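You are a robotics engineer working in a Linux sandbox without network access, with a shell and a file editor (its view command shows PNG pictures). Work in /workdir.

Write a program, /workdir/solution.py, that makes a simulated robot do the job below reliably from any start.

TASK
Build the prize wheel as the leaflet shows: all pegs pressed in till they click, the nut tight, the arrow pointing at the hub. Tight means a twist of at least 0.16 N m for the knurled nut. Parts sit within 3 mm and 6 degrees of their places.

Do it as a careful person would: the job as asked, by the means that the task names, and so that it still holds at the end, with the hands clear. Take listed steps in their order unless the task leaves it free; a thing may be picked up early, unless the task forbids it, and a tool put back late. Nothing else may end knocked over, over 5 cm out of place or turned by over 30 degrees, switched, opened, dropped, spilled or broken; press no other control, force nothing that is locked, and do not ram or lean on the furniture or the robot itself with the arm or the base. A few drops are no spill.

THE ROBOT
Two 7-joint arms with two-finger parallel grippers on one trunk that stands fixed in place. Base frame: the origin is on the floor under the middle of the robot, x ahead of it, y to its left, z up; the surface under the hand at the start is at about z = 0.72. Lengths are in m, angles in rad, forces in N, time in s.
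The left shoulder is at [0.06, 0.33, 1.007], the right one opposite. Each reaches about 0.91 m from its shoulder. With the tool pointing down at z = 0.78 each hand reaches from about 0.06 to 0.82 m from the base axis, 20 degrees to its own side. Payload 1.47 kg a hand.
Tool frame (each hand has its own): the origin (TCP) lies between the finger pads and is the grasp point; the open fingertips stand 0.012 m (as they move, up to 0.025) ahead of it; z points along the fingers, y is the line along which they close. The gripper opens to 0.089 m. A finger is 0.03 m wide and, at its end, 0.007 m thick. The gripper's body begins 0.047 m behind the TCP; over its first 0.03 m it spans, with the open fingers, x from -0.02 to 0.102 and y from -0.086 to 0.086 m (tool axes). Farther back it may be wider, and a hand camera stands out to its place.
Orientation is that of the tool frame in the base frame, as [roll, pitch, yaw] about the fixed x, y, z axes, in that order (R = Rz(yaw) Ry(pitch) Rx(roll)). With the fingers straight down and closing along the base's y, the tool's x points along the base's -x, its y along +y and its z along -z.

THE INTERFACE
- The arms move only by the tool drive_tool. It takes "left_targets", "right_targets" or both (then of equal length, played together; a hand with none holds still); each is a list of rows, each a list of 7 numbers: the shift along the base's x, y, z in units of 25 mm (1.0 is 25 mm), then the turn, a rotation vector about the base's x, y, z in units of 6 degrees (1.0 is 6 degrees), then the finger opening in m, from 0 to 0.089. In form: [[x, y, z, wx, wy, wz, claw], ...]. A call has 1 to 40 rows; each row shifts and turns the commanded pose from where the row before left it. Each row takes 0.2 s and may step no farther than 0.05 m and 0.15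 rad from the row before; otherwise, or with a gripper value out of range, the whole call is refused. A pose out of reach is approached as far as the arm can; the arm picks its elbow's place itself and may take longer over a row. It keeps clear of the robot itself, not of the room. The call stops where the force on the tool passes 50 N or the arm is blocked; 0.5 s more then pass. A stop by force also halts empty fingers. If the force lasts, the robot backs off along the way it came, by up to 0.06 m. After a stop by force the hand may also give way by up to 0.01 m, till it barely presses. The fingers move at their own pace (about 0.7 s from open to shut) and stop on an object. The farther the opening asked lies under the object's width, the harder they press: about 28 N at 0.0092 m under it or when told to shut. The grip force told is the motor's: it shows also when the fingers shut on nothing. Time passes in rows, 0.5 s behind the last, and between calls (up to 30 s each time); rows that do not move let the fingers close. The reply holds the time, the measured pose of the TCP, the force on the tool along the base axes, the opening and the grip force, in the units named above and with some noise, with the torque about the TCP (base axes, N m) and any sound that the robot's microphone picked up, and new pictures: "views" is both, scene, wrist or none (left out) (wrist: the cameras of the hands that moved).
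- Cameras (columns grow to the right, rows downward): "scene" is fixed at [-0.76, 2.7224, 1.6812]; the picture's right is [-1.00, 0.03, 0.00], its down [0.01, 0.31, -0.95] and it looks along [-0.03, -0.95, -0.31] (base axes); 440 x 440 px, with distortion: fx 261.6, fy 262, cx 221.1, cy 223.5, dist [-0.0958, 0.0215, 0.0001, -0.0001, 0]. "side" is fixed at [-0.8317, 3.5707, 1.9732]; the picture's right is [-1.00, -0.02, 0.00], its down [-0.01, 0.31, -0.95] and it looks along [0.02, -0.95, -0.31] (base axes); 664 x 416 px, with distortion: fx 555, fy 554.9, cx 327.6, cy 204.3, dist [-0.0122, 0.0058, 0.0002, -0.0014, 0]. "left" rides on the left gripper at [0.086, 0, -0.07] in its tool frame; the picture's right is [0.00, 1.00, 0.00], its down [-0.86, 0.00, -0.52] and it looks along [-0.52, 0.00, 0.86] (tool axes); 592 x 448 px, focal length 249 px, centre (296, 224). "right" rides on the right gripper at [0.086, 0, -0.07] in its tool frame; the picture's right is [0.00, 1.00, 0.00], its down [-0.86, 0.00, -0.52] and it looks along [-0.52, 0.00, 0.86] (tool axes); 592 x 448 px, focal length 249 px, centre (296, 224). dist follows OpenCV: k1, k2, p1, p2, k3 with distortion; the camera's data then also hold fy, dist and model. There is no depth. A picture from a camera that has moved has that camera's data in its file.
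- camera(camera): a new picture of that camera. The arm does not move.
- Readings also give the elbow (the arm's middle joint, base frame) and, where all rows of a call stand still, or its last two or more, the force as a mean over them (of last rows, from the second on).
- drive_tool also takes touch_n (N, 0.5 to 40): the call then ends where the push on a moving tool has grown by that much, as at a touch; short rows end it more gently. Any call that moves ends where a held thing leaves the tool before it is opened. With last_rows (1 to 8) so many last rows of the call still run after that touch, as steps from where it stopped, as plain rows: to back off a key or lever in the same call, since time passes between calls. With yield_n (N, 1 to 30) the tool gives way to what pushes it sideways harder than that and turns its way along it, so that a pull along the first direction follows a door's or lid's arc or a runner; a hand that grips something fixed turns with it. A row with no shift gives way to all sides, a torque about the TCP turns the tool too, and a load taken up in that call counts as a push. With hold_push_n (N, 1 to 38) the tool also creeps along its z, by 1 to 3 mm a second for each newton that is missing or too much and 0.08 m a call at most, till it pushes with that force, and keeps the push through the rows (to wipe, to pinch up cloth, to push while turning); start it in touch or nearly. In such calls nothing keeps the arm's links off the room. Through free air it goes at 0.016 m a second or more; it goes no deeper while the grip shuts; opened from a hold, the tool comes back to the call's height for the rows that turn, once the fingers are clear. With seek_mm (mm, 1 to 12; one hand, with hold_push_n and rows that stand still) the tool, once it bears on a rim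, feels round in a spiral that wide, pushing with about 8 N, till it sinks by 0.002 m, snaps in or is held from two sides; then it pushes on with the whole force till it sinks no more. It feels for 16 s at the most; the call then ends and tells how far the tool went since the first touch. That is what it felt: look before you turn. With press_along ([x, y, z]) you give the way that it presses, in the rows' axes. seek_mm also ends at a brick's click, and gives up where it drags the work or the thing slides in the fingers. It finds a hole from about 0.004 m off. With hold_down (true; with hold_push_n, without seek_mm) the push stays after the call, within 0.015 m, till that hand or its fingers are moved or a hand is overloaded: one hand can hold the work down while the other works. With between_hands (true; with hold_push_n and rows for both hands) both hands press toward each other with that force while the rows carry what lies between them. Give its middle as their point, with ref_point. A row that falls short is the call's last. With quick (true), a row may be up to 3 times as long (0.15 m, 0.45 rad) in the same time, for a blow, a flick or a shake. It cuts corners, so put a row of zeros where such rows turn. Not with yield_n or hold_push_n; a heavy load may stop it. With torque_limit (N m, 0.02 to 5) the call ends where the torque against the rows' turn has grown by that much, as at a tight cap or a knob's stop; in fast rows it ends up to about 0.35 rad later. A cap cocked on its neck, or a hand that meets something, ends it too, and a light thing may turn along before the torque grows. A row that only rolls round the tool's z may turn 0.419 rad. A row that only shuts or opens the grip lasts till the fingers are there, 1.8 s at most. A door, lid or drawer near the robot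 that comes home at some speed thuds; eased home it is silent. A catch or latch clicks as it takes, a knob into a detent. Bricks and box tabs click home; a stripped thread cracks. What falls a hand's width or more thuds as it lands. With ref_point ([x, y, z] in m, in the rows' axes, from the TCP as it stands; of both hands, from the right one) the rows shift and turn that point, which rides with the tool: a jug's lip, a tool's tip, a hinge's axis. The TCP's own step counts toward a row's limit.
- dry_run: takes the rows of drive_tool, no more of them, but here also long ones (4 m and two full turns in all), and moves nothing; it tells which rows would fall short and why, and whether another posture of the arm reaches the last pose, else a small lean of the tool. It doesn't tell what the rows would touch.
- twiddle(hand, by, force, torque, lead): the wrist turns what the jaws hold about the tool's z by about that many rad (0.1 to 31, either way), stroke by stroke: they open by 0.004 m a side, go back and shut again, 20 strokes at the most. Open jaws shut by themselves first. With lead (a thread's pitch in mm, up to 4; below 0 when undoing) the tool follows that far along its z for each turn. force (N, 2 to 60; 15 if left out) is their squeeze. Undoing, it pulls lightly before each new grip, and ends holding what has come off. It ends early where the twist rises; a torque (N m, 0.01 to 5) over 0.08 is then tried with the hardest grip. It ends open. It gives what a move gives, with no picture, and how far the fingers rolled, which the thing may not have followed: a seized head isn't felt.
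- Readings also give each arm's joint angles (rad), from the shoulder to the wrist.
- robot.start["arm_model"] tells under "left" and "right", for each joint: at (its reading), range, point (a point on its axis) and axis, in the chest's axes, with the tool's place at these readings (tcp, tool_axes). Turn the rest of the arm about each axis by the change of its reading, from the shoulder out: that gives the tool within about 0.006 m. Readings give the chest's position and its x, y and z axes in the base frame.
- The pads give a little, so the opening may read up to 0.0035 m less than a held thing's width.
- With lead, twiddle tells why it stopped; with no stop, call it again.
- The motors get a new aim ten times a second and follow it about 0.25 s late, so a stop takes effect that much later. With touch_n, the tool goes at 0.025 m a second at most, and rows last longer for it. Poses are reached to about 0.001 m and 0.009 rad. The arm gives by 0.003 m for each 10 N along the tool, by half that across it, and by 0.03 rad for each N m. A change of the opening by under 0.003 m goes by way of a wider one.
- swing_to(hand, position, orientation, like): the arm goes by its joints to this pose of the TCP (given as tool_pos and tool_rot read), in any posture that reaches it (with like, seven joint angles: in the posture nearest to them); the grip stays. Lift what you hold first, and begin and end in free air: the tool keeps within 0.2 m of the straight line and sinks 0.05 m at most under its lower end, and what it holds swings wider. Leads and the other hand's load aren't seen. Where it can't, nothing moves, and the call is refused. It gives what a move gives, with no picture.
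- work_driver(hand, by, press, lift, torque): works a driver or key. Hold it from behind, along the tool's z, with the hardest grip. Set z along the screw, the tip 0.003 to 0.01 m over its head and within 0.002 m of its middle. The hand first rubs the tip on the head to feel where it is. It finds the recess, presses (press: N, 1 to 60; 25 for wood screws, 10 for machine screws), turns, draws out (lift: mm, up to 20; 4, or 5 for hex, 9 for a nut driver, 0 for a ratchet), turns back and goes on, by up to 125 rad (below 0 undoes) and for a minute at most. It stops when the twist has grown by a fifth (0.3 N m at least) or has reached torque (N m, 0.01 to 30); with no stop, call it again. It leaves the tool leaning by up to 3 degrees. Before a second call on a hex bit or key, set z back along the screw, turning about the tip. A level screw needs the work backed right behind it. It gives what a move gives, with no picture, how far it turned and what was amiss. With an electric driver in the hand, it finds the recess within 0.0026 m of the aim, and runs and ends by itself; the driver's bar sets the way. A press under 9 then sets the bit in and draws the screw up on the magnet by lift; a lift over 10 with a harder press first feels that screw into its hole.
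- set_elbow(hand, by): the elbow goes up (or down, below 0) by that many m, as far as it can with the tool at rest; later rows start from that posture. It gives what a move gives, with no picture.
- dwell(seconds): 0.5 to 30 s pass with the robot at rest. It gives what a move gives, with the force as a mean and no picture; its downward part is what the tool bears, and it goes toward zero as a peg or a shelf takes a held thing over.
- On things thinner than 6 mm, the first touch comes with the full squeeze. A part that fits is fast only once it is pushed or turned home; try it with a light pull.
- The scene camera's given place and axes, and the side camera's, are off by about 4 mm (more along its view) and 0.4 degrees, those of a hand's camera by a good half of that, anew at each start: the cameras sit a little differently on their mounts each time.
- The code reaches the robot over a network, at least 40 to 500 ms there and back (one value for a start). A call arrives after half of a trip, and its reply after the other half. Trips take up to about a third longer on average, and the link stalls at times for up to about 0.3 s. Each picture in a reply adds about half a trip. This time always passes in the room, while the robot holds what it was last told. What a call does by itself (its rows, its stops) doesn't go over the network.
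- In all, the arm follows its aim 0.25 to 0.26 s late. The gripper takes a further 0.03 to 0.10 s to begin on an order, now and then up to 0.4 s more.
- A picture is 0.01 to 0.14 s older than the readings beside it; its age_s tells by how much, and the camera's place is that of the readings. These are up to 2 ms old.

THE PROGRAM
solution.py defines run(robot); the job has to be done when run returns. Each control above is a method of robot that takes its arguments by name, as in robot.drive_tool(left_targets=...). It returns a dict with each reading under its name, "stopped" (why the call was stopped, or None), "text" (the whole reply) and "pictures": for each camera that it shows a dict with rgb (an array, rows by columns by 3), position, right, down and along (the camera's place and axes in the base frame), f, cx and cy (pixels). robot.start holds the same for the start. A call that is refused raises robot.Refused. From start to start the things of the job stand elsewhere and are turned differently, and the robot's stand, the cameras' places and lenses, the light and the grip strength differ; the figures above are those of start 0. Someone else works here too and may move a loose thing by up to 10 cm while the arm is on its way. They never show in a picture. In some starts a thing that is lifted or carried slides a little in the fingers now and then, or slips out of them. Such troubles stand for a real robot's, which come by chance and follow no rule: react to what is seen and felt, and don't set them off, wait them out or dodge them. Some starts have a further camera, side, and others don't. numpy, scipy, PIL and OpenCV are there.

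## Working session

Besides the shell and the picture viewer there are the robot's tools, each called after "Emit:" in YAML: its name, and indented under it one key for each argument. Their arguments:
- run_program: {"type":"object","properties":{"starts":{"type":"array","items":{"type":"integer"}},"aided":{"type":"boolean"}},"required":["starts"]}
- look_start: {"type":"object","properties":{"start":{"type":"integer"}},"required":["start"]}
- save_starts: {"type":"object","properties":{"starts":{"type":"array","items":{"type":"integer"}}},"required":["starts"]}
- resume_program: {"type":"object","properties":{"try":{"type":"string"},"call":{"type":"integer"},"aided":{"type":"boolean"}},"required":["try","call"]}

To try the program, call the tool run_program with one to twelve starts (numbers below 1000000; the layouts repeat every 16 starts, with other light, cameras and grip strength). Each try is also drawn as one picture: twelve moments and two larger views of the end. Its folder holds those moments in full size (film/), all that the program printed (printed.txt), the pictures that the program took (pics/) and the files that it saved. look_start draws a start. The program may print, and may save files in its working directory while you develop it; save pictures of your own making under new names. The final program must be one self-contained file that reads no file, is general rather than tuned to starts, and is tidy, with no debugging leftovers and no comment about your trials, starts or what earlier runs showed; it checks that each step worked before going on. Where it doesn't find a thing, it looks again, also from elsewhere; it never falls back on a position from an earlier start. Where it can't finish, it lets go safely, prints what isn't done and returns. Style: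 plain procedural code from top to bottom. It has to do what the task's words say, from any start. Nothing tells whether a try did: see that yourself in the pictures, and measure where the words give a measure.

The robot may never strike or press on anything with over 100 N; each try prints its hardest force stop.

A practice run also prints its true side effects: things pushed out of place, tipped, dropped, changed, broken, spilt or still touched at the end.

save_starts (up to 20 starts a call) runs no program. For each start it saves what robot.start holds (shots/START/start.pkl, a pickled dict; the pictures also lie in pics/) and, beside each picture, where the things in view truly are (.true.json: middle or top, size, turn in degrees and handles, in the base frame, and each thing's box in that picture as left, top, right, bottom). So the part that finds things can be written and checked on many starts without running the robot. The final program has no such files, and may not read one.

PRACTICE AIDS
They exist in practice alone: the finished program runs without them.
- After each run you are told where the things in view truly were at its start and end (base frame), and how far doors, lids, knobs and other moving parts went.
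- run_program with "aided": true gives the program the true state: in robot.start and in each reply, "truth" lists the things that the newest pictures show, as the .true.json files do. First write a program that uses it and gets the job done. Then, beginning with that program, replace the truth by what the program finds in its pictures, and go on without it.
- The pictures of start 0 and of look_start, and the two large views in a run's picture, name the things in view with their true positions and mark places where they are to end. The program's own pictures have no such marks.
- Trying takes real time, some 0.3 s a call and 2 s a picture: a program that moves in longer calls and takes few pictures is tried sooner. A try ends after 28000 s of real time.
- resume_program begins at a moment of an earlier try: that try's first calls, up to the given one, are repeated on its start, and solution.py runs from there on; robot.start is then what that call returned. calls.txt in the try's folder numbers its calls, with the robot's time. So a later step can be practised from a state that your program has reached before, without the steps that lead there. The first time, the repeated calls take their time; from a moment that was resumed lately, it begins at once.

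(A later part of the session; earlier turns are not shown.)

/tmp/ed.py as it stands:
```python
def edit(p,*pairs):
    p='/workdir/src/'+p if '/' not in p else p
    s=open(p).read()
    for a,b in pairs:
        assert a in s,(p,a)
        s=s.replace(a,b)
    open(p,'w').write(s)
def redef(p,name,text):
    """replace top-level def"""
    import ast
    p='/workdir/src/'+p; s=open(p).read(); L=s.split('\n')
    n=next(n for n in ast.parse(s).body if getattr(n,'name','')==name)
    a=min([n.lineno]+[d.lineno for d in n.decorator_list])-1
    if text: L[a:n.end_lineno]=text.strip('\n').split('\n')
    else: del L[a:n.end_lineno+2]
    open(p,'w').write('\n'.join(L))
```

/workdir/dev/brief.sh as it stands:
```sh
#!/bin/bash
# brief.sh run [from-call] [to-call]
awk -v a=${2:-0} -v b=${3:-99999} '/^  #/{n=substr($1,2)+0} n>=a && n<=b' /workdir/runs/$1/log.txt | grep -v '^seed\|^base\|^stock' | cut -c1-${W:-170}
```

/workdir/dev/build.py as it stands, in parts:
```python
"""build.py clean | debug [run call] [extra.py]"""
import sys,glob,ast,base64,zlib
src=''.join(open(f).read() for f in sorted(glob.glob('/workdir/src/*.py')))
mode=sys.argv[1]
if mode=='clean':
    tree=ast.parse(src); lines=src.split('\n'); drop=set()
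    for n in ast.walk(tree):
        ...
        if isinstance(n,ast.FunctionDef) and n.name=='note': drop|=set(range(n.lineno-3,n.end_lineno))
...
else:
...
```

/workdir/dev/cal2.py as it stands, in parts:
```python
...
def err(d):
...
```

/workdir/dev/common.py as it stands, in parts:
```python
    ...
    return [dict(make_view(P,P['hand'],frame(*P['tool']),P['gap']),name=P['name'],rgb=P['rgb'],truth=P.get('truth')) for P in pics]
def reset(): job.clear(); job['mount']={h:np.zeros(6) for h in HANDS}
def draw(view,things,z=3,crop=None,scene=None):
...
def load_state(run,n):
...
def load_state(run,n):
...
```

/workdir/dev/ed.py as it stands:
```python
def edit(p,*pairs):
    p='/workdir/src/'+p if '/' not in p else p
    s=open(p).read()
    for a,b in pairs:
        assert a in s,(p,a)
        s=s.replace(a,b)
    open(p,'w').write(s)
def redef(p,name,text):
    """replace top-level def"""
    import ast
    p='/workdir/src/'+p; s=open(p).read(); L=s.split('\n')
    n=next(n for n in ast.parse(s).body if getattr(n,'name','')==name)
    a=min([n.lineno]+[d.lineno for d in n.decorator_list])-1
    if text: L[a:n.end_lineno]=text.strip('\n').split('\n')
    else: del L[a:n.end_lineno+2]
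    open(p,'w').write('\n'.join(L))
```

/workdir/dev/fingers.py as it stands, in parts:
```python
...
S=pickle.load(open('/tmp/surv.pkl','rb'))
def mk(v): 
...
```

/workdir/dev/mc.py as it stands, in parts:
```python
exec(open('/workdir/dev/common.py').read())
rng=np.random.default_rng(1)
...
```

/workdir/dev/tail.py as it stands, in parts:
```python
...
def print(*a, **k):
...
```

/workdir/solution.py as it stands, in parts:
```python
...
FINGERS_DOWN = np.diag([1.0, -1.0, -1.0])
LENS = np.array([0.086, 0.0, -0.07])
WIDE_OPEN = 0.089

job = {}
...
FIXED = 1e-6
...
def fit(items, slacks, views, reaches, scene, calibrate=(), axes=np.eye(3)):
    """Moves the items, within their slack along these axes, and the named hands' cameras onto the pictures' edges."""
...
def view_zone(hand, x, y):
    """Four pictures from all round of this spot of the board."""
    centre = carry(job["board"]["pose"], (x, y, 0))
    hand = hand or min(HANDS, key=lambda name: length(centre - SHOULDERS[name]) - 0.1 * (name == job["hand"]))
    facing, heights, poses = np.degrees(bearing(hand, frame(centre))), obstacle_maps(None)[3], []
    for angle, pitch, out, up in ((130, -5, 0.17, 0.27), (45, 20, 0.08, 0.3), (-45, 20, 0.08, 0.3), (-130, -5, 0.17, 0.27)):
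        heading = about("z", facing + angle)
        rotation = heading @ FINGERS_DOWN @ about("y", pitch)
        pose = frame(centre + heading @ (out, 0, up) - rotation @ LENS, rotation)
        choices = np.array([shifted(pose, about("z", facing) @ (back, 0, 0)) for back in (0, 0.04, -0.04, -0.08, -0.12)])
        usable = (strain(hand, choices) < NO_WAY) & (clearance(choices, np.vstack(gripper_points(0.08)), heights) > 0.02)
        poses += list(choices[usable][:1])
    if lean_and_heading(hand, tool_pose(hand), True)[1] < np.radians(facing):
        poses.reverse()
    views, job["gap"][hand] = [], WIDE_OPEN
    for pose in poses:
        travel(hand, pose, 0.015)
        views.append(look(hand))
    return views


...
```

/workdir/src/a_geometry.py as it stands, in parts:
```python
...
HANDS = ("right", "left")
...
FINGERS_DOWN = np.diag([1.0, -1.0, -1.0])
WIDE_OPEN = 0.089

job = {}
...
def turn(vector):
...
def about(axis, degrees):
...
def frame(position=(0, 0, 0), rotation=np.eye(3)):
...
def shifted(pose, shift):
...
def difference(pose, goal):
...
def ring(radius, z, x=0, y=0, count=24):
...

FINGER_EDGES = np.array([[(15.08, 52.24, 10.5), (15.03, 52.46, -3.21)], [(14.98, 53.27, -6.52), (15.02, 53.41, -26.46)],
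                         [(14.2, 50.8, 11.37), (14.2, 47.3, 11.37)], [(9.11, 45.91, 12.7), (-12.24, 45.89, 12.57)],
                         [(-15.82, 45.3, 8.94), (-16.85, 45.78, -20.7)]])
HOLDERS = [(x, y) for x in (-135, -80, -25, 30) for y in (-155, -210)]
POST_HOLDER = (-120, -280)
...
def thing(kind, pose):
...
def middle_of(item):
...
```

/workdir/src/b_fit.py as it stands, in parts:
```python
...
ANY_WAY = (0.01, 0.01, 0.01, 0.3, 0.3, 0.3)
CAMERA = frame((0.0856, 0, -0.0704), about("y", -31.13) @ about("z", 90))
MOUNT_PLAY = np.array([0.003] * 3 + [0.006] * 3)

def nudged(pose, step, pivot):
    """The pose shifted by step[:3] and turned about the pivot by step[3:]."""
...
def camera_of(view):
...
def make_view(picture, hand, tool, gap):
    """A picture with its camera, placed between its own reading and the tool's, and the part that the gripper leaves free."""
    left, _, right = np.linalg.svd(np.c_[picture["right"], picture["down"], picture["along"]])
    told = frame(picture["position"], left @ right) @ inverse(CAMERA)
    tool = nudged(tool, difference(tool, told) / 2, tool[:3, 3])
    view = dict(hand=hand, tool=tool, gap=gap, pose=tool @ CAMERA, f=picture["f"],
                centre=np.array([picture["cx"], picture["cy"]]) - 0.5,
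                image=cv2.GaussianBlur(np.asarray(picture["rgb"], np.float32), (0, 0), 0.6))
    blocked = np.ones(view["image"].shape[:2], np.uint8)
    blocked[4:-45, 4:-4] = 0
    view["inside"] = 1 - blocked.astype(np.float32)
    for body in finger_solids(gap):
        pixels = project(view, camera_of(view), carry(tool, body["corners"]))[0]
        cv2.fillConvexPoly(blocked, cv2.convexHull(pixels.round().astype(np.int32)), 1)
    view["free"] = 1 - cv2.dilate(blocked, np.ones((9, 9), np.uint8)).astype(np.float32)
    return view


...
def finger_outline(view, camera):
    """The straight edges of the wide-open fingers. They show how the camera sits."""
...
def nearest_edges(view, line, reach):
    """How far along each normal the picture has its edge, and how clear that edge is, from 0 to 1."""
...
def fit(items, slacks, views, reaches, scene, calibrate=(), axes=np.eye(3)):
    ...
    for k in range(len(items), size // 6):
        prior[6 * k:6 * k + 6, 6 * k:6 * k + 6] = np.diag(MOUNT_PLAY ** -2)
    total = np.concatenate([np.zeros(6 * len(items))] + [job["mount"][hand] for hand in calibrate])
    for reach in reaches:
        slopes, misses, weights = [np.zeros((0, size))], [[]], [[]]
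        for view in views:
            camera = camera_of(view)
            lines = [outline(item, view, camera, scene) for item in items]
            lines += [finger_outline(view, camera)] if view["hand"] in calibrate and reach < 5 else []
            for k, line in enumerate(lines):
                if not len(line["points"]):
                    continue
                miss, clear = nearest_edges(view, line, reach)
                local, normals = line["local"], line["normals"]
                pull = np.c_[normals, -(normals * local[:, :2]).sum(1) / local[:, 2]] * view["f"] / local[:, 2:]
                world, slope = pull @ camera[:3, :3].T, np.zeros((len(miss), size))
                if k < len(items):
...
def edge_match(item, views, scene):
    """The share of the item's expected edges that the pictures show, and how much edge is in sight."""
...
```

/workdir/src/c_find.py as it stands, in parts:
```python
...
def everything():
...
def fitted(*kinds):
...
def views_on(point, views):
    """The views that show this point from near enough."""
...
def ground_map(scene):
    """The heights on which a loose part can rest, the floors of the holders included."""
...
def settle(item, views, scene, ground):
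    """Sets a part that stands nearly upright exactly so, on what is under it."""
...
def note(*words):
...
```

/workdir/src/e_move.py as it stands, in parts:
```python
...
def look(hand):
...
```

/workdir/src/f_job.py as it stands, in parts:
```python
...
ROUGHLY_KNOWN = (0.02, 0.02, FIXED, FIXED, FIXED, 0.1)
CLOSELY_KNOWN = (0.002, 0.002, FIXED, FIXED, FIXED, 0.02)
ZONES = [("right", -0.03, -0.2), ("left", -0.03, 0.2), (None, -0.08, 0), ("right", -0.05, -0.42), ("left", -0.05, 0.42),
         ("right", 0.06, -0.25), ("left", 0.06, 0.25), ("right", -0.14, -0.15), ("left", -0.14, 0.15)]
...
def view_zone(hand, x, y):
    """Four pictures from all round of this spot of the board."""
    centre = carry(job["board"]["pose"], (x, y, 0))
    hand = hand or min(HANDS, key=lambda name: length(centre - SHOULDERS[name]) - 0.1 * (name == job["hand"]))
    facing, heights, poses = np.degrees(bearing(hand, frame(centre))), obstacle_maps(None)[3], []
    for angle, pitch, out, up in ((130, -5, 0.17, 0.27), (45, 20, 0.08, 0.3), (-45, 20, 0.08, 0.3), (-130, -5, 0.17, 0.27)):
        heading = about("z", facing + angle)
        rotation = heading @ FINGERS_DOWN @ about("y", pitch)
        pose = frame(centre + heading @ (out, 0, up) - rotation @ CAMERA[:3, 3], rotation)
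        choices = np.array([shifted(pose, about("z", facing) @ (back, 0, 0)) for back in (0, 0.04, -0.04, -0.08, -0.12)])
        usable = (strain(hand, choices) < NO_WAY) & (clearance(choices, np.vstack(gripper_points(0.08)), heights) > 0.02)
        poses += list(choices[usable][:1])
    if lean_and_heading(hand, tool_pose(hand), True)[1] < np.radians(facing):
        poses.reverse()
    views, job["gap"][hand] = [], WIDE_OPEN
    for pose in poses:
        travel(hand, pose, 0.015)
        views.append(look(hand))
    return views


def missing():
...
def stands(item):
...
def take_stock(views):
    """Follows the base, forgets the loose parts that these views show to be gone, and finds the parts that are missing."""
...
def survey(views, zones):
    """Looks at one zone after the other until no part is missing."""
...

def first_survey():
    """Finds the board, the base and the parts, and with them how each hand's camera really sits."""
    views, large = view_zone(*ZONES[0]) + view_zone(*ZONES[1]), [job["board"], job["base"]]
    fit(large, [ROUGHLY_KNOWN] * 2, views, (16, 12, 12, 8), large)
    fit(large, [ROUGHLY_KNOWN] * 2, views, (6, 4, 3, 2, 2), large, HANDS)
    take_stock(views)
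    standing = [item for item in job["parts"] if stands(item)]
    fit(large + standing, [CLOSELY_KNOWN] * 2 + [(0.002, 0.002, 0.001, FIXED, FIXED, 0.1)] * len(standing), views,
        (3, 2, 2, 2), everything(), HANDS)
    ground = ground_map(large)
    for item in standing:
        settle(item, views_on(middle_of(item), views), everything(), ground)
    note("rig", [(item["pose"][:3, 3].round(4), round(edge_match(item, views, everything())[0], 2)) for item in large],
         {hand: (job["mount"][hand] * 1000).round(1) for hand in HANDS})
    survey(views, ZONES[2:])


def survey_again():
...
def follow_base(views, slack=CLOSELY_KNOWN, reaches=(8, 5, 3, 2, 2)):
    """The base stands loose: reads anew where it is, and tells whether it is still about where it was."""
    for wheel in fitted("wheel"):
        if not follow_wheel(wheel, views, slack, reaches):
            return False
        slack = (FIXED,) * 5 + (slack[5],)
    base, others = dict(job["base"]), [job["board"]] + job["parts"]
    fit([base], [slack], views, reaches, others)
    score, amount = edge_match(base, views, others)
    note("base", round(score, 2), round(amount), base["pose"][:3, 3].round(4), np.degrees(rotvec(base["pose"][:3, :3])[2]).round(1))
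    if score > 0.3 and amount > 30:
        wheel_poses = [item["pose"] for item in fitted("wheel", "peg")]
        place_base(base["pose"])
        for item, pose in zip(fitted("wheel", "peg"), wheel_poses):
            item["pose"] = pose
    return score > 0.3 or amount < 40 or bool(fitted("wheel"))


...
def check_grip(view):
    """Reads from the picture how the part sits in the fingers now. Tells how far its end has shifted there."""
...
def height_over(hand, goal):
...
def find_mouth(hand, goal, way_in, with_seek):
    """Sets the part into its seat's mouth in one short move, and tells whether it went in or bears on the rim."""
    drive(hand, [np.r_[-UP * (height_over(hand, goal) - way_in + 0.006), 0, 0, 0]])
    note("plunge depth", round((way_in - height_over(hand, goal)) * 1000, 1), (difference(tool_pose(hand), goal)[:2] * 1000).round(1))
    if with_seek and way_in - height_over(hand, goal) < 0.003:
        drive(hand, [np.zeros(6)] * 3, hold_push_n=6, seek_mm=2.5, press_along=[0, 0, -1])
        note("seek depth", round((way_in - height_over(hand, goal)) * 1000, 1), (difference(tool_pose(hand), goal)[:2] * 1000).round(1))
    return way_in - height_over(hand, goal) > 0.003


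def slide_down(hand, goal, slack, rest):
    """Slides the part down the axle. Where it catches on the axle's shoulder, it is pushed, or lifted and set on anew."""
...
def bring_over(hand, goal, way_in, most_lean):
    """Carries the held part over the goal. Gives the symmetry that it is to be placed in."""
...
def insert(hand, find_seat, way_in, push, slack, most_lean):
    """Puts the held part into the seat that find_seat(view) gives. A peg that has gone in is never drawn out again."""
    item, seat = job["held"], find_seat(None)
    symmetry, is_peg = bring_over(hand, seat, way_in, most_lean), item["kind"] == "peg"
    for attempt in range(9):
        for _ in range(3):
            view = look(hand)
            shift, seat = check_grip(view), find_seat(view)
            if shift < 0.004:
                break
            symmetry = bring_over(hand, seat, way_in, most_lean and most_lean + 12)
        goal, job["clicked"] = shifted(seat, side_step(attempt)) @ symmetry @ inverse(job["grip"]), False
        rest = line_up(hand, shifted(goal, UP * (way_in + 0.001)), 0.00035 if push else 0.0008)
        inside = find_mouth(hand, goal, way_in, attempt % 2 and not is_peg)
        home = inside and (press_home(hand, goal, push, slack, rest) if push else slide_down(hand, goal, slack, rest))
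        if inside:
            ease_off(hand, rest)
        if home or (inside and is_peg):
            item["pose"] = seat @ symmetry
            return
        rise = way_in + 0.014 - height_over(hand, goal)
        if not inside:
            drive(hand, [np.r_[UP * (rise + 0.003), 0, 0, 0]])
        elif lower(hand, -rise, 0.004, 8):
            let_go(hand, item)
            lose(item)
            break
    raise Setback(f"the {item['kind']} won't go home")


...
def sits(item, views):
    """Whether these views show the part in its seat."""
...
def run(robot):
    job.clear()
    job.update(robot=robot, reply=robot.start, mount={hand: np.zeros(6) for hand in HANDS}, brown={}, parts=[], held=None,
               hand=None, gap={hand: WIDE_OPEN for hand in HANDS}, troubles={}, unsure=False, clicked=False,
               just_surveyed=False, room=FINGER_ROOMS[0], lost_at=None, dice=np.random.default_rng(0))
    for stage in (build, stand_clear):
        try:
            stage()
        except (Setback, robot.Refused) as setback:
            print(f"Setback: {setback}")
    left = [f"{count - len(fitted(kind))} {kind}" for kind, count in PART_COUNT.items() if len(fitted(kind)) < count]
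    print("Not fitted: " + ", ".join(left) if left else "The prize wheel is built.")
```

```bash
cd /workdir/dev && cat > /tmp/e1.py <<'EOF'
from ed import *
edit('b_fit.py',('''    told = frame(picture["position"], left @ right) @ inverse(CAMERA)
    tool = nudged(tool, difference(tool, told) / 2, tool[:3, 3])
    view = dict(hand=hand, tool=tool, gap=gap, pose=tool @ CAMERA, f=picture["f"],
''','''    lens = job["lens"].setdefault(hand, inverse(tool) @ frame(picture["position"], left @ right))
    view = dict(hand=hand, tool=tool, gap=gap, pose=tool @ lens, f=picture["f"],
'''),('''"""A picture with its camera, placed between its own reading and the tool's, and the part that the gripper leaves free."""''',
'''"""A picture with its camera, placed by the tool's reading, and the part of it that the gripper leaves free."""'''),
('''CAMERA = frame((0.0856, 0, -0.0704), about("y", -31.13) @ about("z", 90))
''',''))
edit('a_geometry.py',('WIDE_OPEN = 0.089\n','LENS = np.array([0.086, 0.0, -0.07])\nWIDE_OPEN = 0.089\n'))
edit('f_job.py',('rotation @ CAMERA[:3, 3]','rotation @ LENS'),('brown={}, parts=[], held=None,\n               hand=None,','lens={}, brown={}, parts=[],\n               held=None, hand=None,'))
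edit('/workdir/dev/common.py',("def reset(): job.clear(); job['mount']={h:np.zeros(6) for h in HANDS}","NOM=frame((0.0856, 0, -0.0704), about('y', -31.13) @ about('z', 90))\ndef reset(): job.clear(); job['mount']={h:np.zeros(6) for h in HANDS}; job['lens']={h:NOM for h in HANDS}"))
EOF
./py /tmp/e1.py; time ./py cal2.py 0 3 | tail -22
```

```text
012_start1 rms 0.29 0.4 mean [-0.08 -0.37] fing [0.19 0.19] pegz 0.15 board [610.   39.6] [ 0.6 -0.1  3.3  1.2  3.8  2.6] [ 0.3 -2.1 -0.2 -1.5 -5.3 -5.2]
012_start3 rms 0.44 0.24 mean [-0.1  -0.16] fing [0.18 0.13] pegz -2.85 board [609.4  40. ] [-0.3  0.   2.3  2.7  1.6 -2.8] [ 0.3 -1.3 -1.6  1.6 -1.  -2.7]
012_start6 rms 0.48 0.2 mean [-0.08  0.02] fing [0.32 0.18] pegz -1.45 board [610.  -59.9] [ 2.9 -0.3  0.8  2.1  0.2 -0.1] [-2.3 -0.3  0.8  0.5  2.6  2.4]
012_start9 rms 0.77 0.32 mean [ 0.04 -0.32] fing [0.29 0.19] pegz 0.17 board [609.7  39.9] [-0.5 -0.9 -5.4 -3.  -0.4  0.4] [-0.2 -1.8  1.4  2.4  0.7 -4.2]
013_start0 rms 0.8 0.33 mean [-0.02 -0.3 ] fing [0.09 0.18] pegz -3.13 board [609.2  89.9] [-0.1 -2.1  0.5 -5.  -0.  -0.3] [-0.2 -0.3  1.9 -4.   3.2  0.9]
013_start11 rms 0.74 0.38 mean [-0.05 -0.42] fing [0.19 0.11] pegz 0.31 board [660.2  89.3] [ 2.2  1.4  0.4 -1.1  4.9 -1.2] [ 0.4  2.2 -2.  -2.9  0.1  3. ]
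013_start4 rms 0.25 0.41 mean [ 0.28 -0.25] fing [0.18 0.23] pegz -1.63 board [609.8 139.9] [-0.9 -1.3 -0.9 -0.2  0.9 -1.3] [-1.8  0.8  0.6  0.9 -1.6 -0.4]
013_start7 rms 0.42 0.3 mean [ 0.09 -0.15] fing [0.09 0.28] pegz 0.08 board [609.5 -10. ] [ 0.2 -1.3  3.8  1.  -2.3 -4. ] [-3.1 -0.2  2.  -6.1  0.7  0.9]
014_start0 rms 0.81 0.39 mean [-0.22 -0.41] fing [0.07 0.17] pegz -3.05 board [609.3  89.7] [ 0.  -2.   0.5 -4.6 -0.2  0.2] [-0.1 -0.3  1.9 -4.1  2.9  2.1]
014_start10 rms 0.9 0.32 mean [-0.29 -0.18] fing [0.19 0.14] pegz -1.49 board [609.4 -10.1] [-0.4 -0.9 -5.8 -0.6  0.3  0.8] [-0.6 -0.   1.5 -2.6  0.1 -1.1]
014_start12 rms 0.5 0.31 mean [-0.03 -0.17] fing [0.13 0.4 ] pegz 0.33 board [609.5 140. ] [-0.9  1.3 -0.6  2.7 -0.7 -4.4] [ 2.5 -0.5 -4.3 -1.3  1.4  1.2]
014_start13 rms 0.66 0.37 mean [ 0.02 -0.42] fing [0.16 0.26] pegz 0.15 board [610.   39.7] [-0.6 -1.4 -1.  -2.2 -2.6 -6. ] [-0.2  1.   3.1 -0.1 -0.  -2.4]
014_start2 rms 0.71 0.31 mean [-0.14  0.06] fing [0.31 0.23] pegz 0.0 board [610.2  89.9] [ 3.5 -1.   1.9 -3.4  0.8 -0.9] [-2.1 -0.1  2.8  0.9 -1.5 -1.7]
014_start5 rms 0.45 0.32 mean [ 0.17 -0.14] fing [0.34 0.23] pegz -1.69 board [609.3 140. ] [-1.9 -1.8 -1.9 -1.3  0.5 -1.5] [ 1.2  0.1 -1.8 -5.2  3.4  0.7]
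014_start7 rms 0.63 0.25 mean [-0.2  -0.12] fing [0.07 0.31] pegz 0.12 board [609.8 -10. ] [ 0.4 -1.3  3.7  0.9 -3.  -2.2] [-3.1 -0.3  1.9 -6.7  0.6  1.1]
014_start8 rms 0.88 0.38 mean [ 0.11 -0.05] fing [0.15 0.15] pegz -0.12 board [610.4 139.8] [-0.1  1.4 -0.2 -3.5 -3.8 -3. ] [ 0.2 -0.9  3.3 -5.6 -0.4 -4.1]
0 [0.02 0.02] scatter 0.12 bend [-0.35  0.06  0.05  0.03  0.   -0.03 -0.06]
1 [0.02 0.03] scatter 0.19 bend [-0.06  0.03 -0.    0.01  0.   -0.02 -0.01]
2 [0.01 0.01] scatter 0.12 bend [ 0.02  0.   -0.   -0.01  0.    0.   -0.  ]
3 [0.03 0.03] scatter 0.08 bend [ 0.   -0.02  0.    0.   -0.02  0.01 -0.01]
4 [0.01 0.01] scatter 0.14 bend [ 0.01 -0.    0.01 -0.   -0.01  0.01  0.  ]
[[[15.11, 52.29, 10.52], [15.03, 52.45, -3.21]], [[14.99, 53.29, -6.51], [15.02, 53.41, -26.46]], [[14.24, 50.8, 11.39], [14.2, 47.3, 11.37]], [[9.1, 45.97, 12.69], [-12.25, 45.94, 12.56]], [[-15.8, 45.36, 8.95], [-16.84, 45.81, -20.69]]]
real	2m2.291s
user	2m40.019s
sys	0m8.002s
```

```bash
cd /workdir/dev && cat > /tmp/e1.py <<'EOF'
from ed import *
import re
s=open('/workdir/src/a_geometry.py').read()
a=s.index('FINGER_EDGES ='); b=s.index('HOLDERS = [')
s=s[:a]+'''FINGER_EDGES = np.array([[(15.1, 52.35, 9), (15, 52.45, -3.2)], [(15, 53.3, -6.5), (15, 53.4, -26.45)],
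                         [(14.2, 50.8, 11.4), (14.2, 47.3, 11.4)], [(9.1, 45.95, 12.7), (-12.25, 45.95, 12.55)],
                         [(-15.8, 45.35, 8.95), (-16.85, 45.8, -20.7)]])
'''+s[b:]
open('/workdir/src/a_geometry.py','w').write(s)
redef('f_job.py','first_survey','''
def first_survey():
    """Finds the board, the base and the parts, and with them how each hand's camera really sits."""
    views, large = view_zone(*ZONES[0]) + view_zone(*ZONES[1]), [job["board"], job["base"]]
    fit(large, [ROUGHLY_KNOWN] * 2, views, (16, 12, 12, 8), large)
    fit(large, [ROUGHLY_KNOWN] * 2, views, (6, 5, 4, 4, 3, 2, 2), large, HANDS)
    take_stock(views)
    standing = [item for item in job["parts"] if stands(item)]
    fit(large + standing, [CLOSELY_KNOWN] * 2 + [(0.002, 0.002, 0.001, FIXED, FIXED, 0.1)] * len(standing), views,
        (4, 3, 2, 2, 2), everything(), HANDS)
    ground = ground_map(large)
    for item in standing:
        settle(item, views_on(middle_of(item), views), everything(), ground)
    note("rig", [(item["pose"][:3, 3].round(4), round(edge_match(item, views, everything())[0], 2)) for item in large],
         {hand: (job["mount"][hand] * 1000).round(1) for hand in HANDS})
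    survey(views, ZONES[2:])
''')
edit('f_job.py',('''    base, others = dict(job["base"]), [job["board"]] + job["parts"]
    fit([base], [slack], views, reaches, others)
    score, amount = edge_match(base, views, others)
''','''    base, others = dict(job["base"]), [job["board"]] + job["parts"]
    fit([base], [slack], views, reaches, others)
    if not fitted("wheel"):
        rivals = [dict(base, pose=shifted(base["pose"], shift)) for shift in ring(0.0025, 0, count=4)] + [dict(job["base"])]
        for rival in rivals:
            fit([rival], [CLOSELY_KNOWN], views, (3, 2, 2), others)
        base = max([base] + rivals, key=lambda rival: edge_match(rival, views, others)[0])
    score, amount = edge_match(base, views, others)
'''))
EOF
./py /tmp/e1.py; cat > cal3.py <<'EOF'
from fingers import *
import common
from cal2 import err
rng=np.random.default_rng(int(sys.argv[1])); sig=float(sys.argv[2])
for run,d in S.items():
    if run in('013_start0','013_start7'): continue
    t0=time.process_time()
    load_state(run,d['n']); p=job['board']['pose']
    ref=dict(job['mount'])
    extra={h:rng.normal(0,sig,6)*(1e-3,1e-3,1e-3,2e-3,2e-3,2e-3) for h in HANDS}
    job['mount']={h:np.zeros(6) for h in HANDS}; job['lens']={h:NOM@frame(extra[h][:3],turn(extra[h][3:])) for h in HANDS}
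    p=nudged(p,np.r_[rng.normal(0,0.004,2),0,0,0,rng.normal(0,0.015)],p[:3,3])
    job.update(board=thing('board',p),base=thing('base',p),parts=[],brown={})
    V=[mk(v) for v in d['views']]; q=[V[:4],V[4:]]
    common.view_zone=lambda *a: q.pop(0) if q else []
    first_survey()
    d['V']=V; e=err(d); res=[]
    for h in HANDS:
        m=np.median([nearest_edges(v,finger_outline(v,camera_of(v)),2)[0] for v in V if v['hand']==h],0).reshape(12,10)
        res.append(np.sqrt((np.median(m,0)**2).mean()))
    print(run,missing(),'rms',np.sqrt((e**2).mean()).round(2),'fing',np.round(res,2),'base',(job['base']['pose'][:2,3]*1000).round(1),round(edge_match(job['base'],V,everything())[0],2),*[((job['mount'][h]+extra[h])*1000).round(1) for h in HANDS],np.abs(np.array([job['mount'][h][:3] for h in HANDS])*1000).max().round(1),round(time.process_time()-t0),flush=True)
EOF
(./py cal3.py 0 0 > /tmp/o1 2>&1 &  ./py cal3.py 1 2.5 > /tmp/o2 2>&1; wait); cat /tmp/o1 /tmp/o2
```

```text
Still running in the background as job /tmp/bash_jobs.1000/e9645a780ba3 (pid 4722).
```

```bash
cd /workdir/dev && cat > /tmp/e2.py <<'EOF'
from ed import *
edit('f_job.py',('''"""Sets the part into its seat's mouth in one short move, and tells whether it went in or bears on the rim."""''','''"""Sets the part into its seat's mouth in one short move, and tells how deep it went."""'''),
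('''    return way_in - height_over(hand, goal) > 0.003


def slide_down''','''    return way_in - height_over(hand, goal)


def slide_down'''),
('''    symmetry, is_peg = bring_over(hand, seat, way_in, most_lean), item["kind"] == "peg"
''','''    symmetry, is_peg, depths = bring_over(hand, seat, way_in, most_lean), item["kind"] == "peg", []
'''),
('''UP * (way_in + 0.001)), 0.00035 if push else 0.0008)
        inside = find_mouth(hand, goal, way_in, attempt % 2 and not is_peg)
''','''UP * (way_in + 0.0018)), 0.0004 if push else 0.0006)
        depths.append(find_mouth(hand, goal, way_in, attempt % 2 and not is_peg))
        inside = depths[-1] > min(0.003, min(depths) + 0.0017)
'''),
('''        if home or (inside and is_peg):
''','''        if inside and is_peg and not job["clicked"]:
            check_grip(look(hand))
            home = difference(seat, item["pose"])[2] < way_in - 0.0035
        if home:
'''),
('''"""Puts the held part into the seat that find_seat(view) gives. A peg that has gone in is never drawn out again."""''',
'''"""Puts the held part into the seat that find_seat(view) gives. For a peg it is enough that it stands in its hole."""'''))
EOF
sleep 120; cat /tmp/o1 /tmp/o2
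```

```text
012_start1 [] rms 0.41 fing [0.19 0.19] base [610.2  39.3] 0.53 [ 0.6 -0.1  3.3  1.   3.8  2.7] [ 0.3 -2.1 -0.2 -1.4 -5.3 -5.4] 3.3 28
012_start3 [] rms 0.21 fing [0.17 0.16] base [609.9  39.8] 0.59 [-0.2 -0.   2.3  2.5  1.3 -2. ] [ 0.2 -1.4 -1.5  1.3 -0.8 -2.6] 2.3 31
012_start6 [] rms 0.18 fing [0.34 0.19] base [610.  -60.4] 0.58 [ 2.9 -0.3  0.9  1.7  0.  -0.2] [-2.3 -0.3  0.8  0.4  2.7  2.3] 2.9 40
012_start9 [] rms 0.28 fing [0.28 0.16] base [610.2  39.6] 0.56 [-0.3 -1.  -5.3 -3.1 -0.9  1.8] [-0.1 -1.9  1.5  1.7  0.6 -3.8] 5.3 41
013_start11 [] rms 0.38 fing [0.2  0.17] base [660.1  89.3] 0.57 [ 2.3  1.3  0.5 -1.4  4.8 -1. ] [ 0.4  2.2 -2.  -2.8  0.2  2.8] 2.3 29
013_start4 [] rms 0.3 fing [0.19 0.22] base [609.9 139.6] 0.54 [-0.7 -1.3 -0.8 -0.4  0.3  0.6] [-1.8  0.7  0.7  0.6 -1.5 -0.7] 1.8 39
014_start0 [] rms 0.38 fing [0.1  0.17] base [609.9  89.4] 0.57 [ 0.1 -2.   0.5 -4.9 -0.2  0.9] [-0.1 -0.3  1.8 -4.2  2.9  1.9] 2.0 27
014_start10 [] rms 0.27 fing [0.23 0.07] base [609.9 -10.6] 0.61 [-0.3 -0.9 -5.7 -1.1 -0.1  2.2] [-0.6 -0.1  1.5 -2.7  0.  -1.4] 5.7 26
014_start12 [] rms 0.24 fing [0.16 0.39] base [609.7 139.8] 0.55 [-0.8  1.3 -0.5  2.3 -0.9 -3.3] [ 2.5 -0.5 -4.3 -2.   1.2  0.7] 4.3 28
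014_start13 [] rms 0.34 fing [0.17 0.26] base [610.1  39.6] 0.59 [-0.5 -1.5 -0.9 -2.6 -2.7 -5.6] [-0.2  1.   3.1 -0.5 -0.  -3.1] 3.1 28
014_start2 [] rms 0.29 fing [0.32 0.23] base [610.3  89.5] 0.56 [ 3.6 -0.9  2.  -3.6  0.5 -1.1] [-2.2 -0.1  2.8  1.5 -1.4 -2.3] 3.6 37
014_start5 [] rms 0.3 fing [0.36 0.22] base [609.9 139.7] 0.58 [-1.9 -1.8 -1.8 -1.8  0.2 -0.9] [ 1.1  0.  -1.8 -5.5  3.8  0.4] 1.9 40
014_start7 [] rms 0.22 fing [0.11 0.3 ] base [610. -10.] 0.59 [ 0.5 -1.4  3.8  0.6 -3.1 -1.4] [-3.1 -0.4  2.1 -7.6  0.6  0.6] 3.8 33
014_start8 [] rms 0.31 fing [0.19 0.17] base [610.2 139.6] 0.53 [-0.1  1.4 -0.1 -3.8 -3.8 -3. ] [ 0.2 -0.9  3.4 -5.4 -0.4 -4.5] 3.4 27
012_start1 [] rms 0.41 fing [0.19 0.19] base [610.2  39.3] 0.53 [ 0.6 -0.2  3.3  1.   3.8  2.7] [ 0.3 -2.1 -0.2 -1.5 -5.3 -5.3] 3.6 26
012_start3 ['wheel', 'bush'] rms 0.25 fing [0.12 0.29] base [609.9  40.3] 0.43 [-0.2  0.   2.2  3.   1.3 -1.9] [ 1.   4.5  1.5  5.8 -6.6 -3.5] 3.0 167
012_start6 [] rms 0.19 fing [0.33 0.19] base [610.  -60.4] 0.58 [ 2.9 -0.3  0.8  1.6  0.1 -0.4] [-2.3 -0.3  0.8  0.4  2.7  2.1] 3.9 114
012_start9 [] rms 0.28 fing [0.28 0.16] base [610.2  39.6] 0.56 [-0.3 -1.  -5.3 -3.1 -0.9  1.9] [-0.1 -1.9  1.5  1.7  0.6 -3.6] 4.0 47
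013_start11 [] rms 0.38 fing [0.2  0.17] base [660.1  89.3] 0.57 [ 2.3  1.3  0.5 -1.4  4.8 -0.9] [ 0.3  2.2 -1.9 -2.7  0.3  2.7] 3.0 34
013_start4 ['wheel', 'bush'] rms 0.34 fing [0.23 0.77] base [610.2 140.2] 0.41 [-0.6 -1.2 -0.9 -0.3 -0.1  2.2] [  3.5  -4.6  -2.   -6.6 -11.    1.4] 3.1 138
014_start0 [] rms 0.39 fing [0.09 0.18] base [609.9  89.4] 0.56 [ 0.1 -2.1  0.4 -4.9 -0.2  0.7] [-0.  -0.3  1.8 -4.2  2.9  2. ] 5.4 26
014_start10 [] rms 0.27 fing [0.23 0.06] base [609.9 -10.6] 0.6 [-0.3 -1.  -5.8 -1.1 -0.1  2.2] [-0.6 -0.1  1.5 -2.6 -0.  -1.5] 2.0 24
```

```bash
cd /workdir/dev && pkill -f cal3.py; ./py /tmp/e2.py; sed -i 's/ if view\["hand"\] in calibrate and reach < 5 else/ if view["hand"] in calibrate else/' ../src/b_fit.py; cat > cal4.py <<'EOF'
from fingers import *
rng=np.random.default_rng(0)
def fscore(V):
    out=[]
    for v in V:
        l=finger_outline(v,camera_of(v)); m,c=nearest_edges(v,l,2); out.append((l['weights']*c*np.exp(-0.5*(m/0.7)**2)).sum()/l['weights'].sum())
    return np.mean(out)
res={}
for run,d in S.items():
    reset(); job['mount']=d['mount']; V=[mk(v) for v in d['views']]
    for h in HANDS:
        W=[v for v in V if v['hand']==h]
        job['mount']=dict(d['mount']); fit([],[],W,(4,3,2,2),[],(h,)); ref=job['mount'][h].copy(); s0=fscore(W)
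        for t in range(6):
            e=rng.normal(0,4,6)*(1e-3,1e-3,1e-3,1.5e-3,1.5e-3,1.5e-3)
            for reaches in ((16,12,8,6,4,3,2),(24,20,16,12,8,6,4,3,2),(30,30,24,16,16,12,8,6,4,3,2)):
                for v in W: v['pose']=v['tool']@NOM@frame(ref[:3]+e[:3],turn(ref[3:]+e[3:]))
                job['mount'][h]=np.zeros(6); fit([],[],W,reaches,[],(h,)); s=fscore(W)
                res.setdefault(reaches,[]).append((s>0.8*s0,s0,s,np.abs(e[:3]).max()))
for k,v in res.items():
    v=np.array(v); print(k,v[:,0].mean(),'s0',v[:,1].min().round(2),'failed:',v[v[:,0]==0][:,2:].round(4).tolist()[:12])
EOF
time ./py cal4.py
```

```text
(16, 12, 8, 6, 4, 3, 2) 0.8177083333333334 s0 0.86 failed: [[0.4097, 0.0093], [0.161, 0.0072], [0.1984, 0.0063], [0.0979, 0.009], [0.2109, 0.0095], [0.3517, 0.0066], [0.3722, 0.0071], [0.2274, 0.0094], [0.1609, 0.011], [0.3715, 0.0117], [0.4316, 0.0068], [0.3479, 0.008]]
(24, 20, 16, 12, 8, 6, 4, 3, 2) 0.9791666666666666 s0 0.86 failed: [[0.3621, 0.0095], [0.2341, 0.011], [0.1476, 0.0117], [0.1829, 0.0102]]
(30, 30, 24, 16, 16, 12, 8, 6, 4, 3, 2) 0.9947916666666666 s0 0.86 failed: [[0.3274, 0.0117]]
real	0m31.822s
user	0m31.485s
sys	0m0.304s
```

```bash
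cd /workdir/dev && cat > /tmp/e1.py <<'EOF'
from ed import *
edit('f_job.py',('''    fit(large, [ROUGHLY_KNOWN] * 2, views, (16, 12, 12, 8), large)
    fit(large, [ROUGHLY_KNOWN] * 2, views, (6, 5, 4, 4, 3, 2, 2), large, HANDS)
''','''    fit([], [], views, (30, 30, 24, 16, 16, 12, 8, 6, 4, 3), [], HANDS)
    fit(large, [ROUGHLY_KNOWN] * 2, views, (16, 12, 12, 8), large)
    fit(large, [ROUGHLY_KNOWN] * 2, views, (6, 4, 3, 2, 2), large, HANDS)
'''))
EOF
./py /tmp/e1.py; export OMP_NUM_THREADS=1 OPENBLAS_NUM_THREADS=1; (timeout 550 ./py cal3.py 1 2.5 > /tmp/o1 2>&1 & timeout 550 ./py cal3.py 2 3 > /tmp/o2 2>&1; wait); cut -c1-75 /tmp/o1 /tmp/o2
```

```text
012_start1 [] rms 0.41 fing [0.19 0.19] base [610.2  39.3] 0.53 [ 0.6 -0.2 
012_start3 [] rms 0.21 fing [0.17 0.16] base [609.9  39.8] 0.59 [-0.2 -0.  
012_start6 [] rms 0.18 fing [0.34 0.19] base [610.  -60.4] 0.59 [ 2.9 -0.3 
012_start9 [] rms 0.28 fing [0.28 0.16] base [610.2  39.6] 0.56 [-0.3 -1.  
013_start11 [] rms 0.38 fing [0.2  0.17] base [660.1  89.3] 0.57 [ 2.3  1.3
013_start4 [] rms 0.29 fing [0.19 0.22] base [609.9 139.6] 0.53 [-0.7 -1.3 
014_start0 [] rms 0.38 fing [0.09 0.18] base [609.9  89.4] 0.56 [ 0.1 -2.1 
014_start10 [] rms 0.27 fing [0.23 0.07] base [609.9 -10.6] 0.6 [-0.3 -0.9 
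014_start12 [] rms 0.25 fing [0.15 0.39] base [609.7 139.8] 0.54 [-1.   1.3
014_start13 [] rms 0.34 fing [0.17 0.26] base [610.   39.6] 0.59 [-0.5 -1.5
014_start2 [] rms 0.3 fing [0.32 0.23] base [610.3  89.5] 0.56 [ 3.6 -1.   
014_start5 [] rms 0.3 fing [0.34 0.22] base [609.9 139.7] 0.58 [-1.8 -1.8 -
014_start7 [] rms 0.22 fing [0.1  0.29] base [610. -10.] 0.59 [ 0.5 -1.3  3
014_start8 [] rms 0.29 fing [0.2  0.18] base [610.2 139.6] 0.53 [-0.1  1.3 
012_start1 [] rms 0.41 fing [0.19 0.19] base [610.2  39.3] 0.53 [ 0.6 -0.2 
012_start3 [] rms 0.2 fing [0.17 0.16] base [609.9  39.8] 0.59 [-0.2 -0.   
012_start6 [] rms 0.18 fing [0.34 0.19] base [610.  -60.4] 0.59 [ 2.9 -0.3 
012_start9 [] rms 0.27 fing [0.28 0.16] base [610.2  39.6] 0.56 [-0.2 -0.9 
013_start11 [] rms 0.38 fing [0.2  0.18] base [660.1  89.3] 0.57 [ 2.3  1.3
013_start4 [] rms 0.31 fing [0.19 0.22] base [609.9 139.6] 0.54 [-0.7 -1.3 
014_start0 [] rms 0.37 fing [0.09 0.18] base [610.   89.4] 0.56 [ 0.1 -2.  
014_start10 [] rms 0.27 fing [0.24 0.06] base [610.  -10.6] 0.6 [-0.3 -0.9 
014_start12 [] rms 0.25 fing [0.16 0.4 ] base [609.7 139.8] 0.55 [-0.9  1.3
014_start13 [] rms 0.34 fing [0.17 0.26] base [610.1  39.6] 0.59 [-0.5 -1.5
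014_start2 [] rms 0.29 fing [0.32 0.24] base [610.3  89.5] 0.56 [ 3.6 -0.9 
014_start5 [] rms 0.3 fing [0.36 0.22] base [609.9 139.7] 0.58 [-1.8 -1.9 -
014_start7 [] rms 0.22 fing [0.14 0.3 ] base [610.1 -10.1] 0.59 [ 0.5 -1.3 
014_start8 [] rms 0.3 fing [0.19 0.17] base [610.2 139.6] 0.53 [-0.   1.4 -
```

```bash
cd /workdir && sed -n '/^def insert/,/^def set_down/p' src/f_job.py && sed -i 's/^MAX_SETBACKS, MAX_TIME = .*/MAX_SETBACKS, MAX_TIME = 9, 1400/' dev/tail.py && python dev/build.py debug && python dev/lint.py; W=200 dev/brief.sh 014_start7 560 653 | grep -v '^miss\|camera\|^in seat\|^wheel\|^fitted' | cut -c1-200 | grep -B6 -A1 'PRINT Set\|^plan\|^pinch' | head -60
```

```text
def insert(hand, find_seat, way_in, push, slack, most_lean):
    """Puts the held part into the seat that find_seat(view) gives. For a peg it is enough that it stands in its hole."""
    item, seat = job["held"], find_seat(None)
    symmetry, is_peg, depths = bring_over(hand, seat, way_in, most_lean), item["kind"] == "peg", []
    for attempt in range(9):
        for _ in range(3):
            view = look(hand)
            shift, seat = check_grip(view), find_seat(view)
            if shift < 0.004:
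                break
            symmetry = bring_over(hand, seat, way_in, most_lean and most_lean + 12)
        goal, job["clicked"] = shifted(seat, side_step(attempt)) @ symmetry @ inverse(job["grip"]), False
        rest = line_up(hand, shifted(goal, UP * (way_in + 0.0018)), 0.0004 if push else 0.0006)
        depths.append(find_mouth(hand, goal, way_in, attempt % 2 and not is_peg))
        inside = depths[-1] > min(0.003, min(depths) + 0.0017)
        home = inside and (press_home(hand, goal, push, slack, rest) if push else slide_down(hand, goal, slack, rest))
        if inside:
            ease_off(hand, rest)
        if inside and is_peg and not job["clicked"]:
            check_grip(look(hand))
            home = difference(seat, item["pose"])[2] < way_in - 0.0035
        if home:
            item["pose"] = seat @ symmetry
            return
        rise = way_in + 0.014 - height_over(hand, goal)
        if not inside:
            drive(hand, [np.r_[UP * (rise + 0.003), 0, 0, 0]])
        elif lower(hand, -rise, 0.004, 8):
            let_go(hand, item)
            lose(item)
            break
    raise Setback(f"the {item['kind']} won't go home")


def set_down(hand, goal):
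2005 lines
undefined set()
unused set()
  #560 834.1 drive r 8 {'quick': True} [ 0.5223 -0.1546  0.939 ] [179.5   4.7 143.7] F [0.4, -0.1, 0.3] g 0.088 0.1 
  #562 837.3 drive r 8 {'quick': True} [ 0.5967 -0.1788  0.9389] [-179.8  -19.9   59.2] F [0.1, 0.1, 0.2] g 0.088 0.1 
  #564 840.5 drive r 8 {'quick': True} [ 0.6042 -0.21    0.9372] [180.  -19.7 -30.9] F [1.0, 0.1, -0.2] g 0.088 0.1 
  #566 843.8 drive r 8 {'quick': True} [ 0.5506 -0.2668  0.9395] [ 179.9    4.9 -115.9] F [0.6, 0.0, 0.0] g 0.088 0.0 
===== arrow call 567 cpu 74
plan arrow right cost 4.89 to [0.497 0.197 0.732] 0 lean 4 pitch 4
  #568 851.5 drive r 9 {'quick': True} [ 0.5888 -0.3394  0.7949] [-179.9    3.9   12.7] F [0.3, -0.8, -0.2] g 0.0344 0.0 
--
  #578 868.6 drive r 1  [0.4952 0.1982 0.7628] [-179.9    3.2  150. ] F [-0.9, 0.2, -0.1] g 0.0221 28.0 
  #579 870.1 drive r 3  [0.4953 0.1981 0.7628] [-179.9    3.2  150. ] F [0.6, -0.4, -0.6] g 0.0221 28.1 
  #580 872.2 drive r 8 {'touch_n': 2} [0.4967 0.1983 0.7598] [-179.9    3.2  150. ] F [-1.1, -0.9, 0.9] g 0.0221 27.8 {'stopped': "stopped in row 6 (right hand): the force on the tool changed by as mu
  #581 873.5 drive r 1  [0.4975 0.1979 0.7597] [-179.9    3.2  150. ] F [0.3, -0.2, 0.6] g 0.0345 0.1 
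  #582 875.2 drive r 4  [0.497  0.1968 0.8019] [-179.9    3.2  150. ] F [0.2, -0.6, -0.3] g 0.0345 0.1 
===== arrow call 582 cpu 76
plan arrow right cost 1.05 to seat 0 lean 4 pitch 4
  #583 878.8 drive r 12 {'quick': True} [0.4968 0.1989 0.7965] [179.9  -3.9 -30.1] F [-0.3, 0.1, 0.8] g 0.0345 0.1 
--
hover arrow 0.73 [ 0.43  0.26 -0.  ]
  #585 880.6 drive r 1  [0.4946 0.1989 0.7779] [-179.8   -4.3  -29.9] F [-0.3, -0.5, -0.2] g 0.0345 0.0 
  #586 882.5 drive r 5 {'touch_n': 4} [0.496  0.1976 0.761 ] [-179.8   -3.8  -30. ] F [0.1, -1.0, 0.3] g 0.0345 0.0 
  #587 883.8 drive r 1  [0.4959 0.1975 0.7609] [-179.8   -3.8  -30.5] F [-0.3, 0.0, 0.1] g 0.022 27.6 
gripped arrow 0.022 27.6 [-0.3 -0.9 20.9]
  #588 887.5 drive r 14  [0.6523 0.0235 0.8692] [179.6  -3.9  -5.9] F [2.1, -2.6, 0.8] g 0.0106 0.1 {'stopped': 'stopped in row 14 (right hand): the held thing left the tool; the commanded pose is now
PRINT Setback: the fingers are empty
  #589 890.0 drive r 7 {'quick': True} [ 0.6117 -0.0463  0.9395] [-179.6    5.3  -97.8] F [-0.8, -0.2, -0.4] g 0.0889 0.1 
--
      truth: peg [ 0.575 -0.083  0.785] T1 y-118.0 err[ 0.   1.8 -1.4]
  #593 896.5 drive r 8 {'quick': True} [0.6327 0.048  0.9372] [179.9 -19.7  77.2] F [0.1, -0.7, -0.6] g 0.0889 0.1 
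      truth: peg [ 0.575 -0.083  0.785] T1 y-118.0 err[ 0.   1.8 -1.4]
  #595 899.6 drive r 8 {'quick': True} [0.5547 0.0496 0.9404] [-179.8    4.9  162.1] F [0.0, 0.3, 0.8] g 0.0889 0.1 
      truth: peg [ 0.575 -0.083  0.785] T1 y-118.0 err[ 0.   1.8 -1.4]
===== arrow call 596 cpu 80
plan arrow right cost 1.07 to seat 0 lean 8 pitch 8
  #597 907.2 drive r 15 {'quick': True} [0.5425 0.1465 0.7943] [179.7  -8.2 -23.5] F [0.1, 0.0, -0.1] g 0.0343 0.1 
--
  #627 944.3 drive r 4  [ 0.6795 -0.0074  0.8829] [179.2  -8.3  -0.4] F [0.2, -0.3, -0.8] g 0.0336 0.2 
PRINT arrow fitted
  #629 947.9 drive r 8 {'quick': True} [ 0.5677 -0.0862  0.9392] [-179.7    5.   -98.4] F [-0.5, 0.4, -1.0] g 0.0887 0.0 
  #631 951.1 drive r 8 {'quick': True} [ 0.6065 -0.0119  0.9376] [179.9 -20.1 -13.2] F [0.1, 0.4, -0.1] g 0.0887 0.0 
  #633 954.4 drive r 8 {'quick': True} [0.5844 0.0148 0.9373] [179.8 -19.9  76.6] F [0.7, 0.4, -0.9] g 0.0887 0.1 
  #635 957.6 drive r 8 {'quick': True} [0.5073 0.0169 0.9414] [-179.8    5.   161.8] F [0.3, 0.3, 0.1] g 0.0887 0.1 
plan peg right cost 0.16 to seat 0 lean 0 pitch 0
  #637 961.9 drive r 4 {'quick': True} [ 0.4856 -0.02    0.8494] [180.    0.2 129.6] F [0.5, -1.3, -0.1] g 0.0248 0.0 
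```

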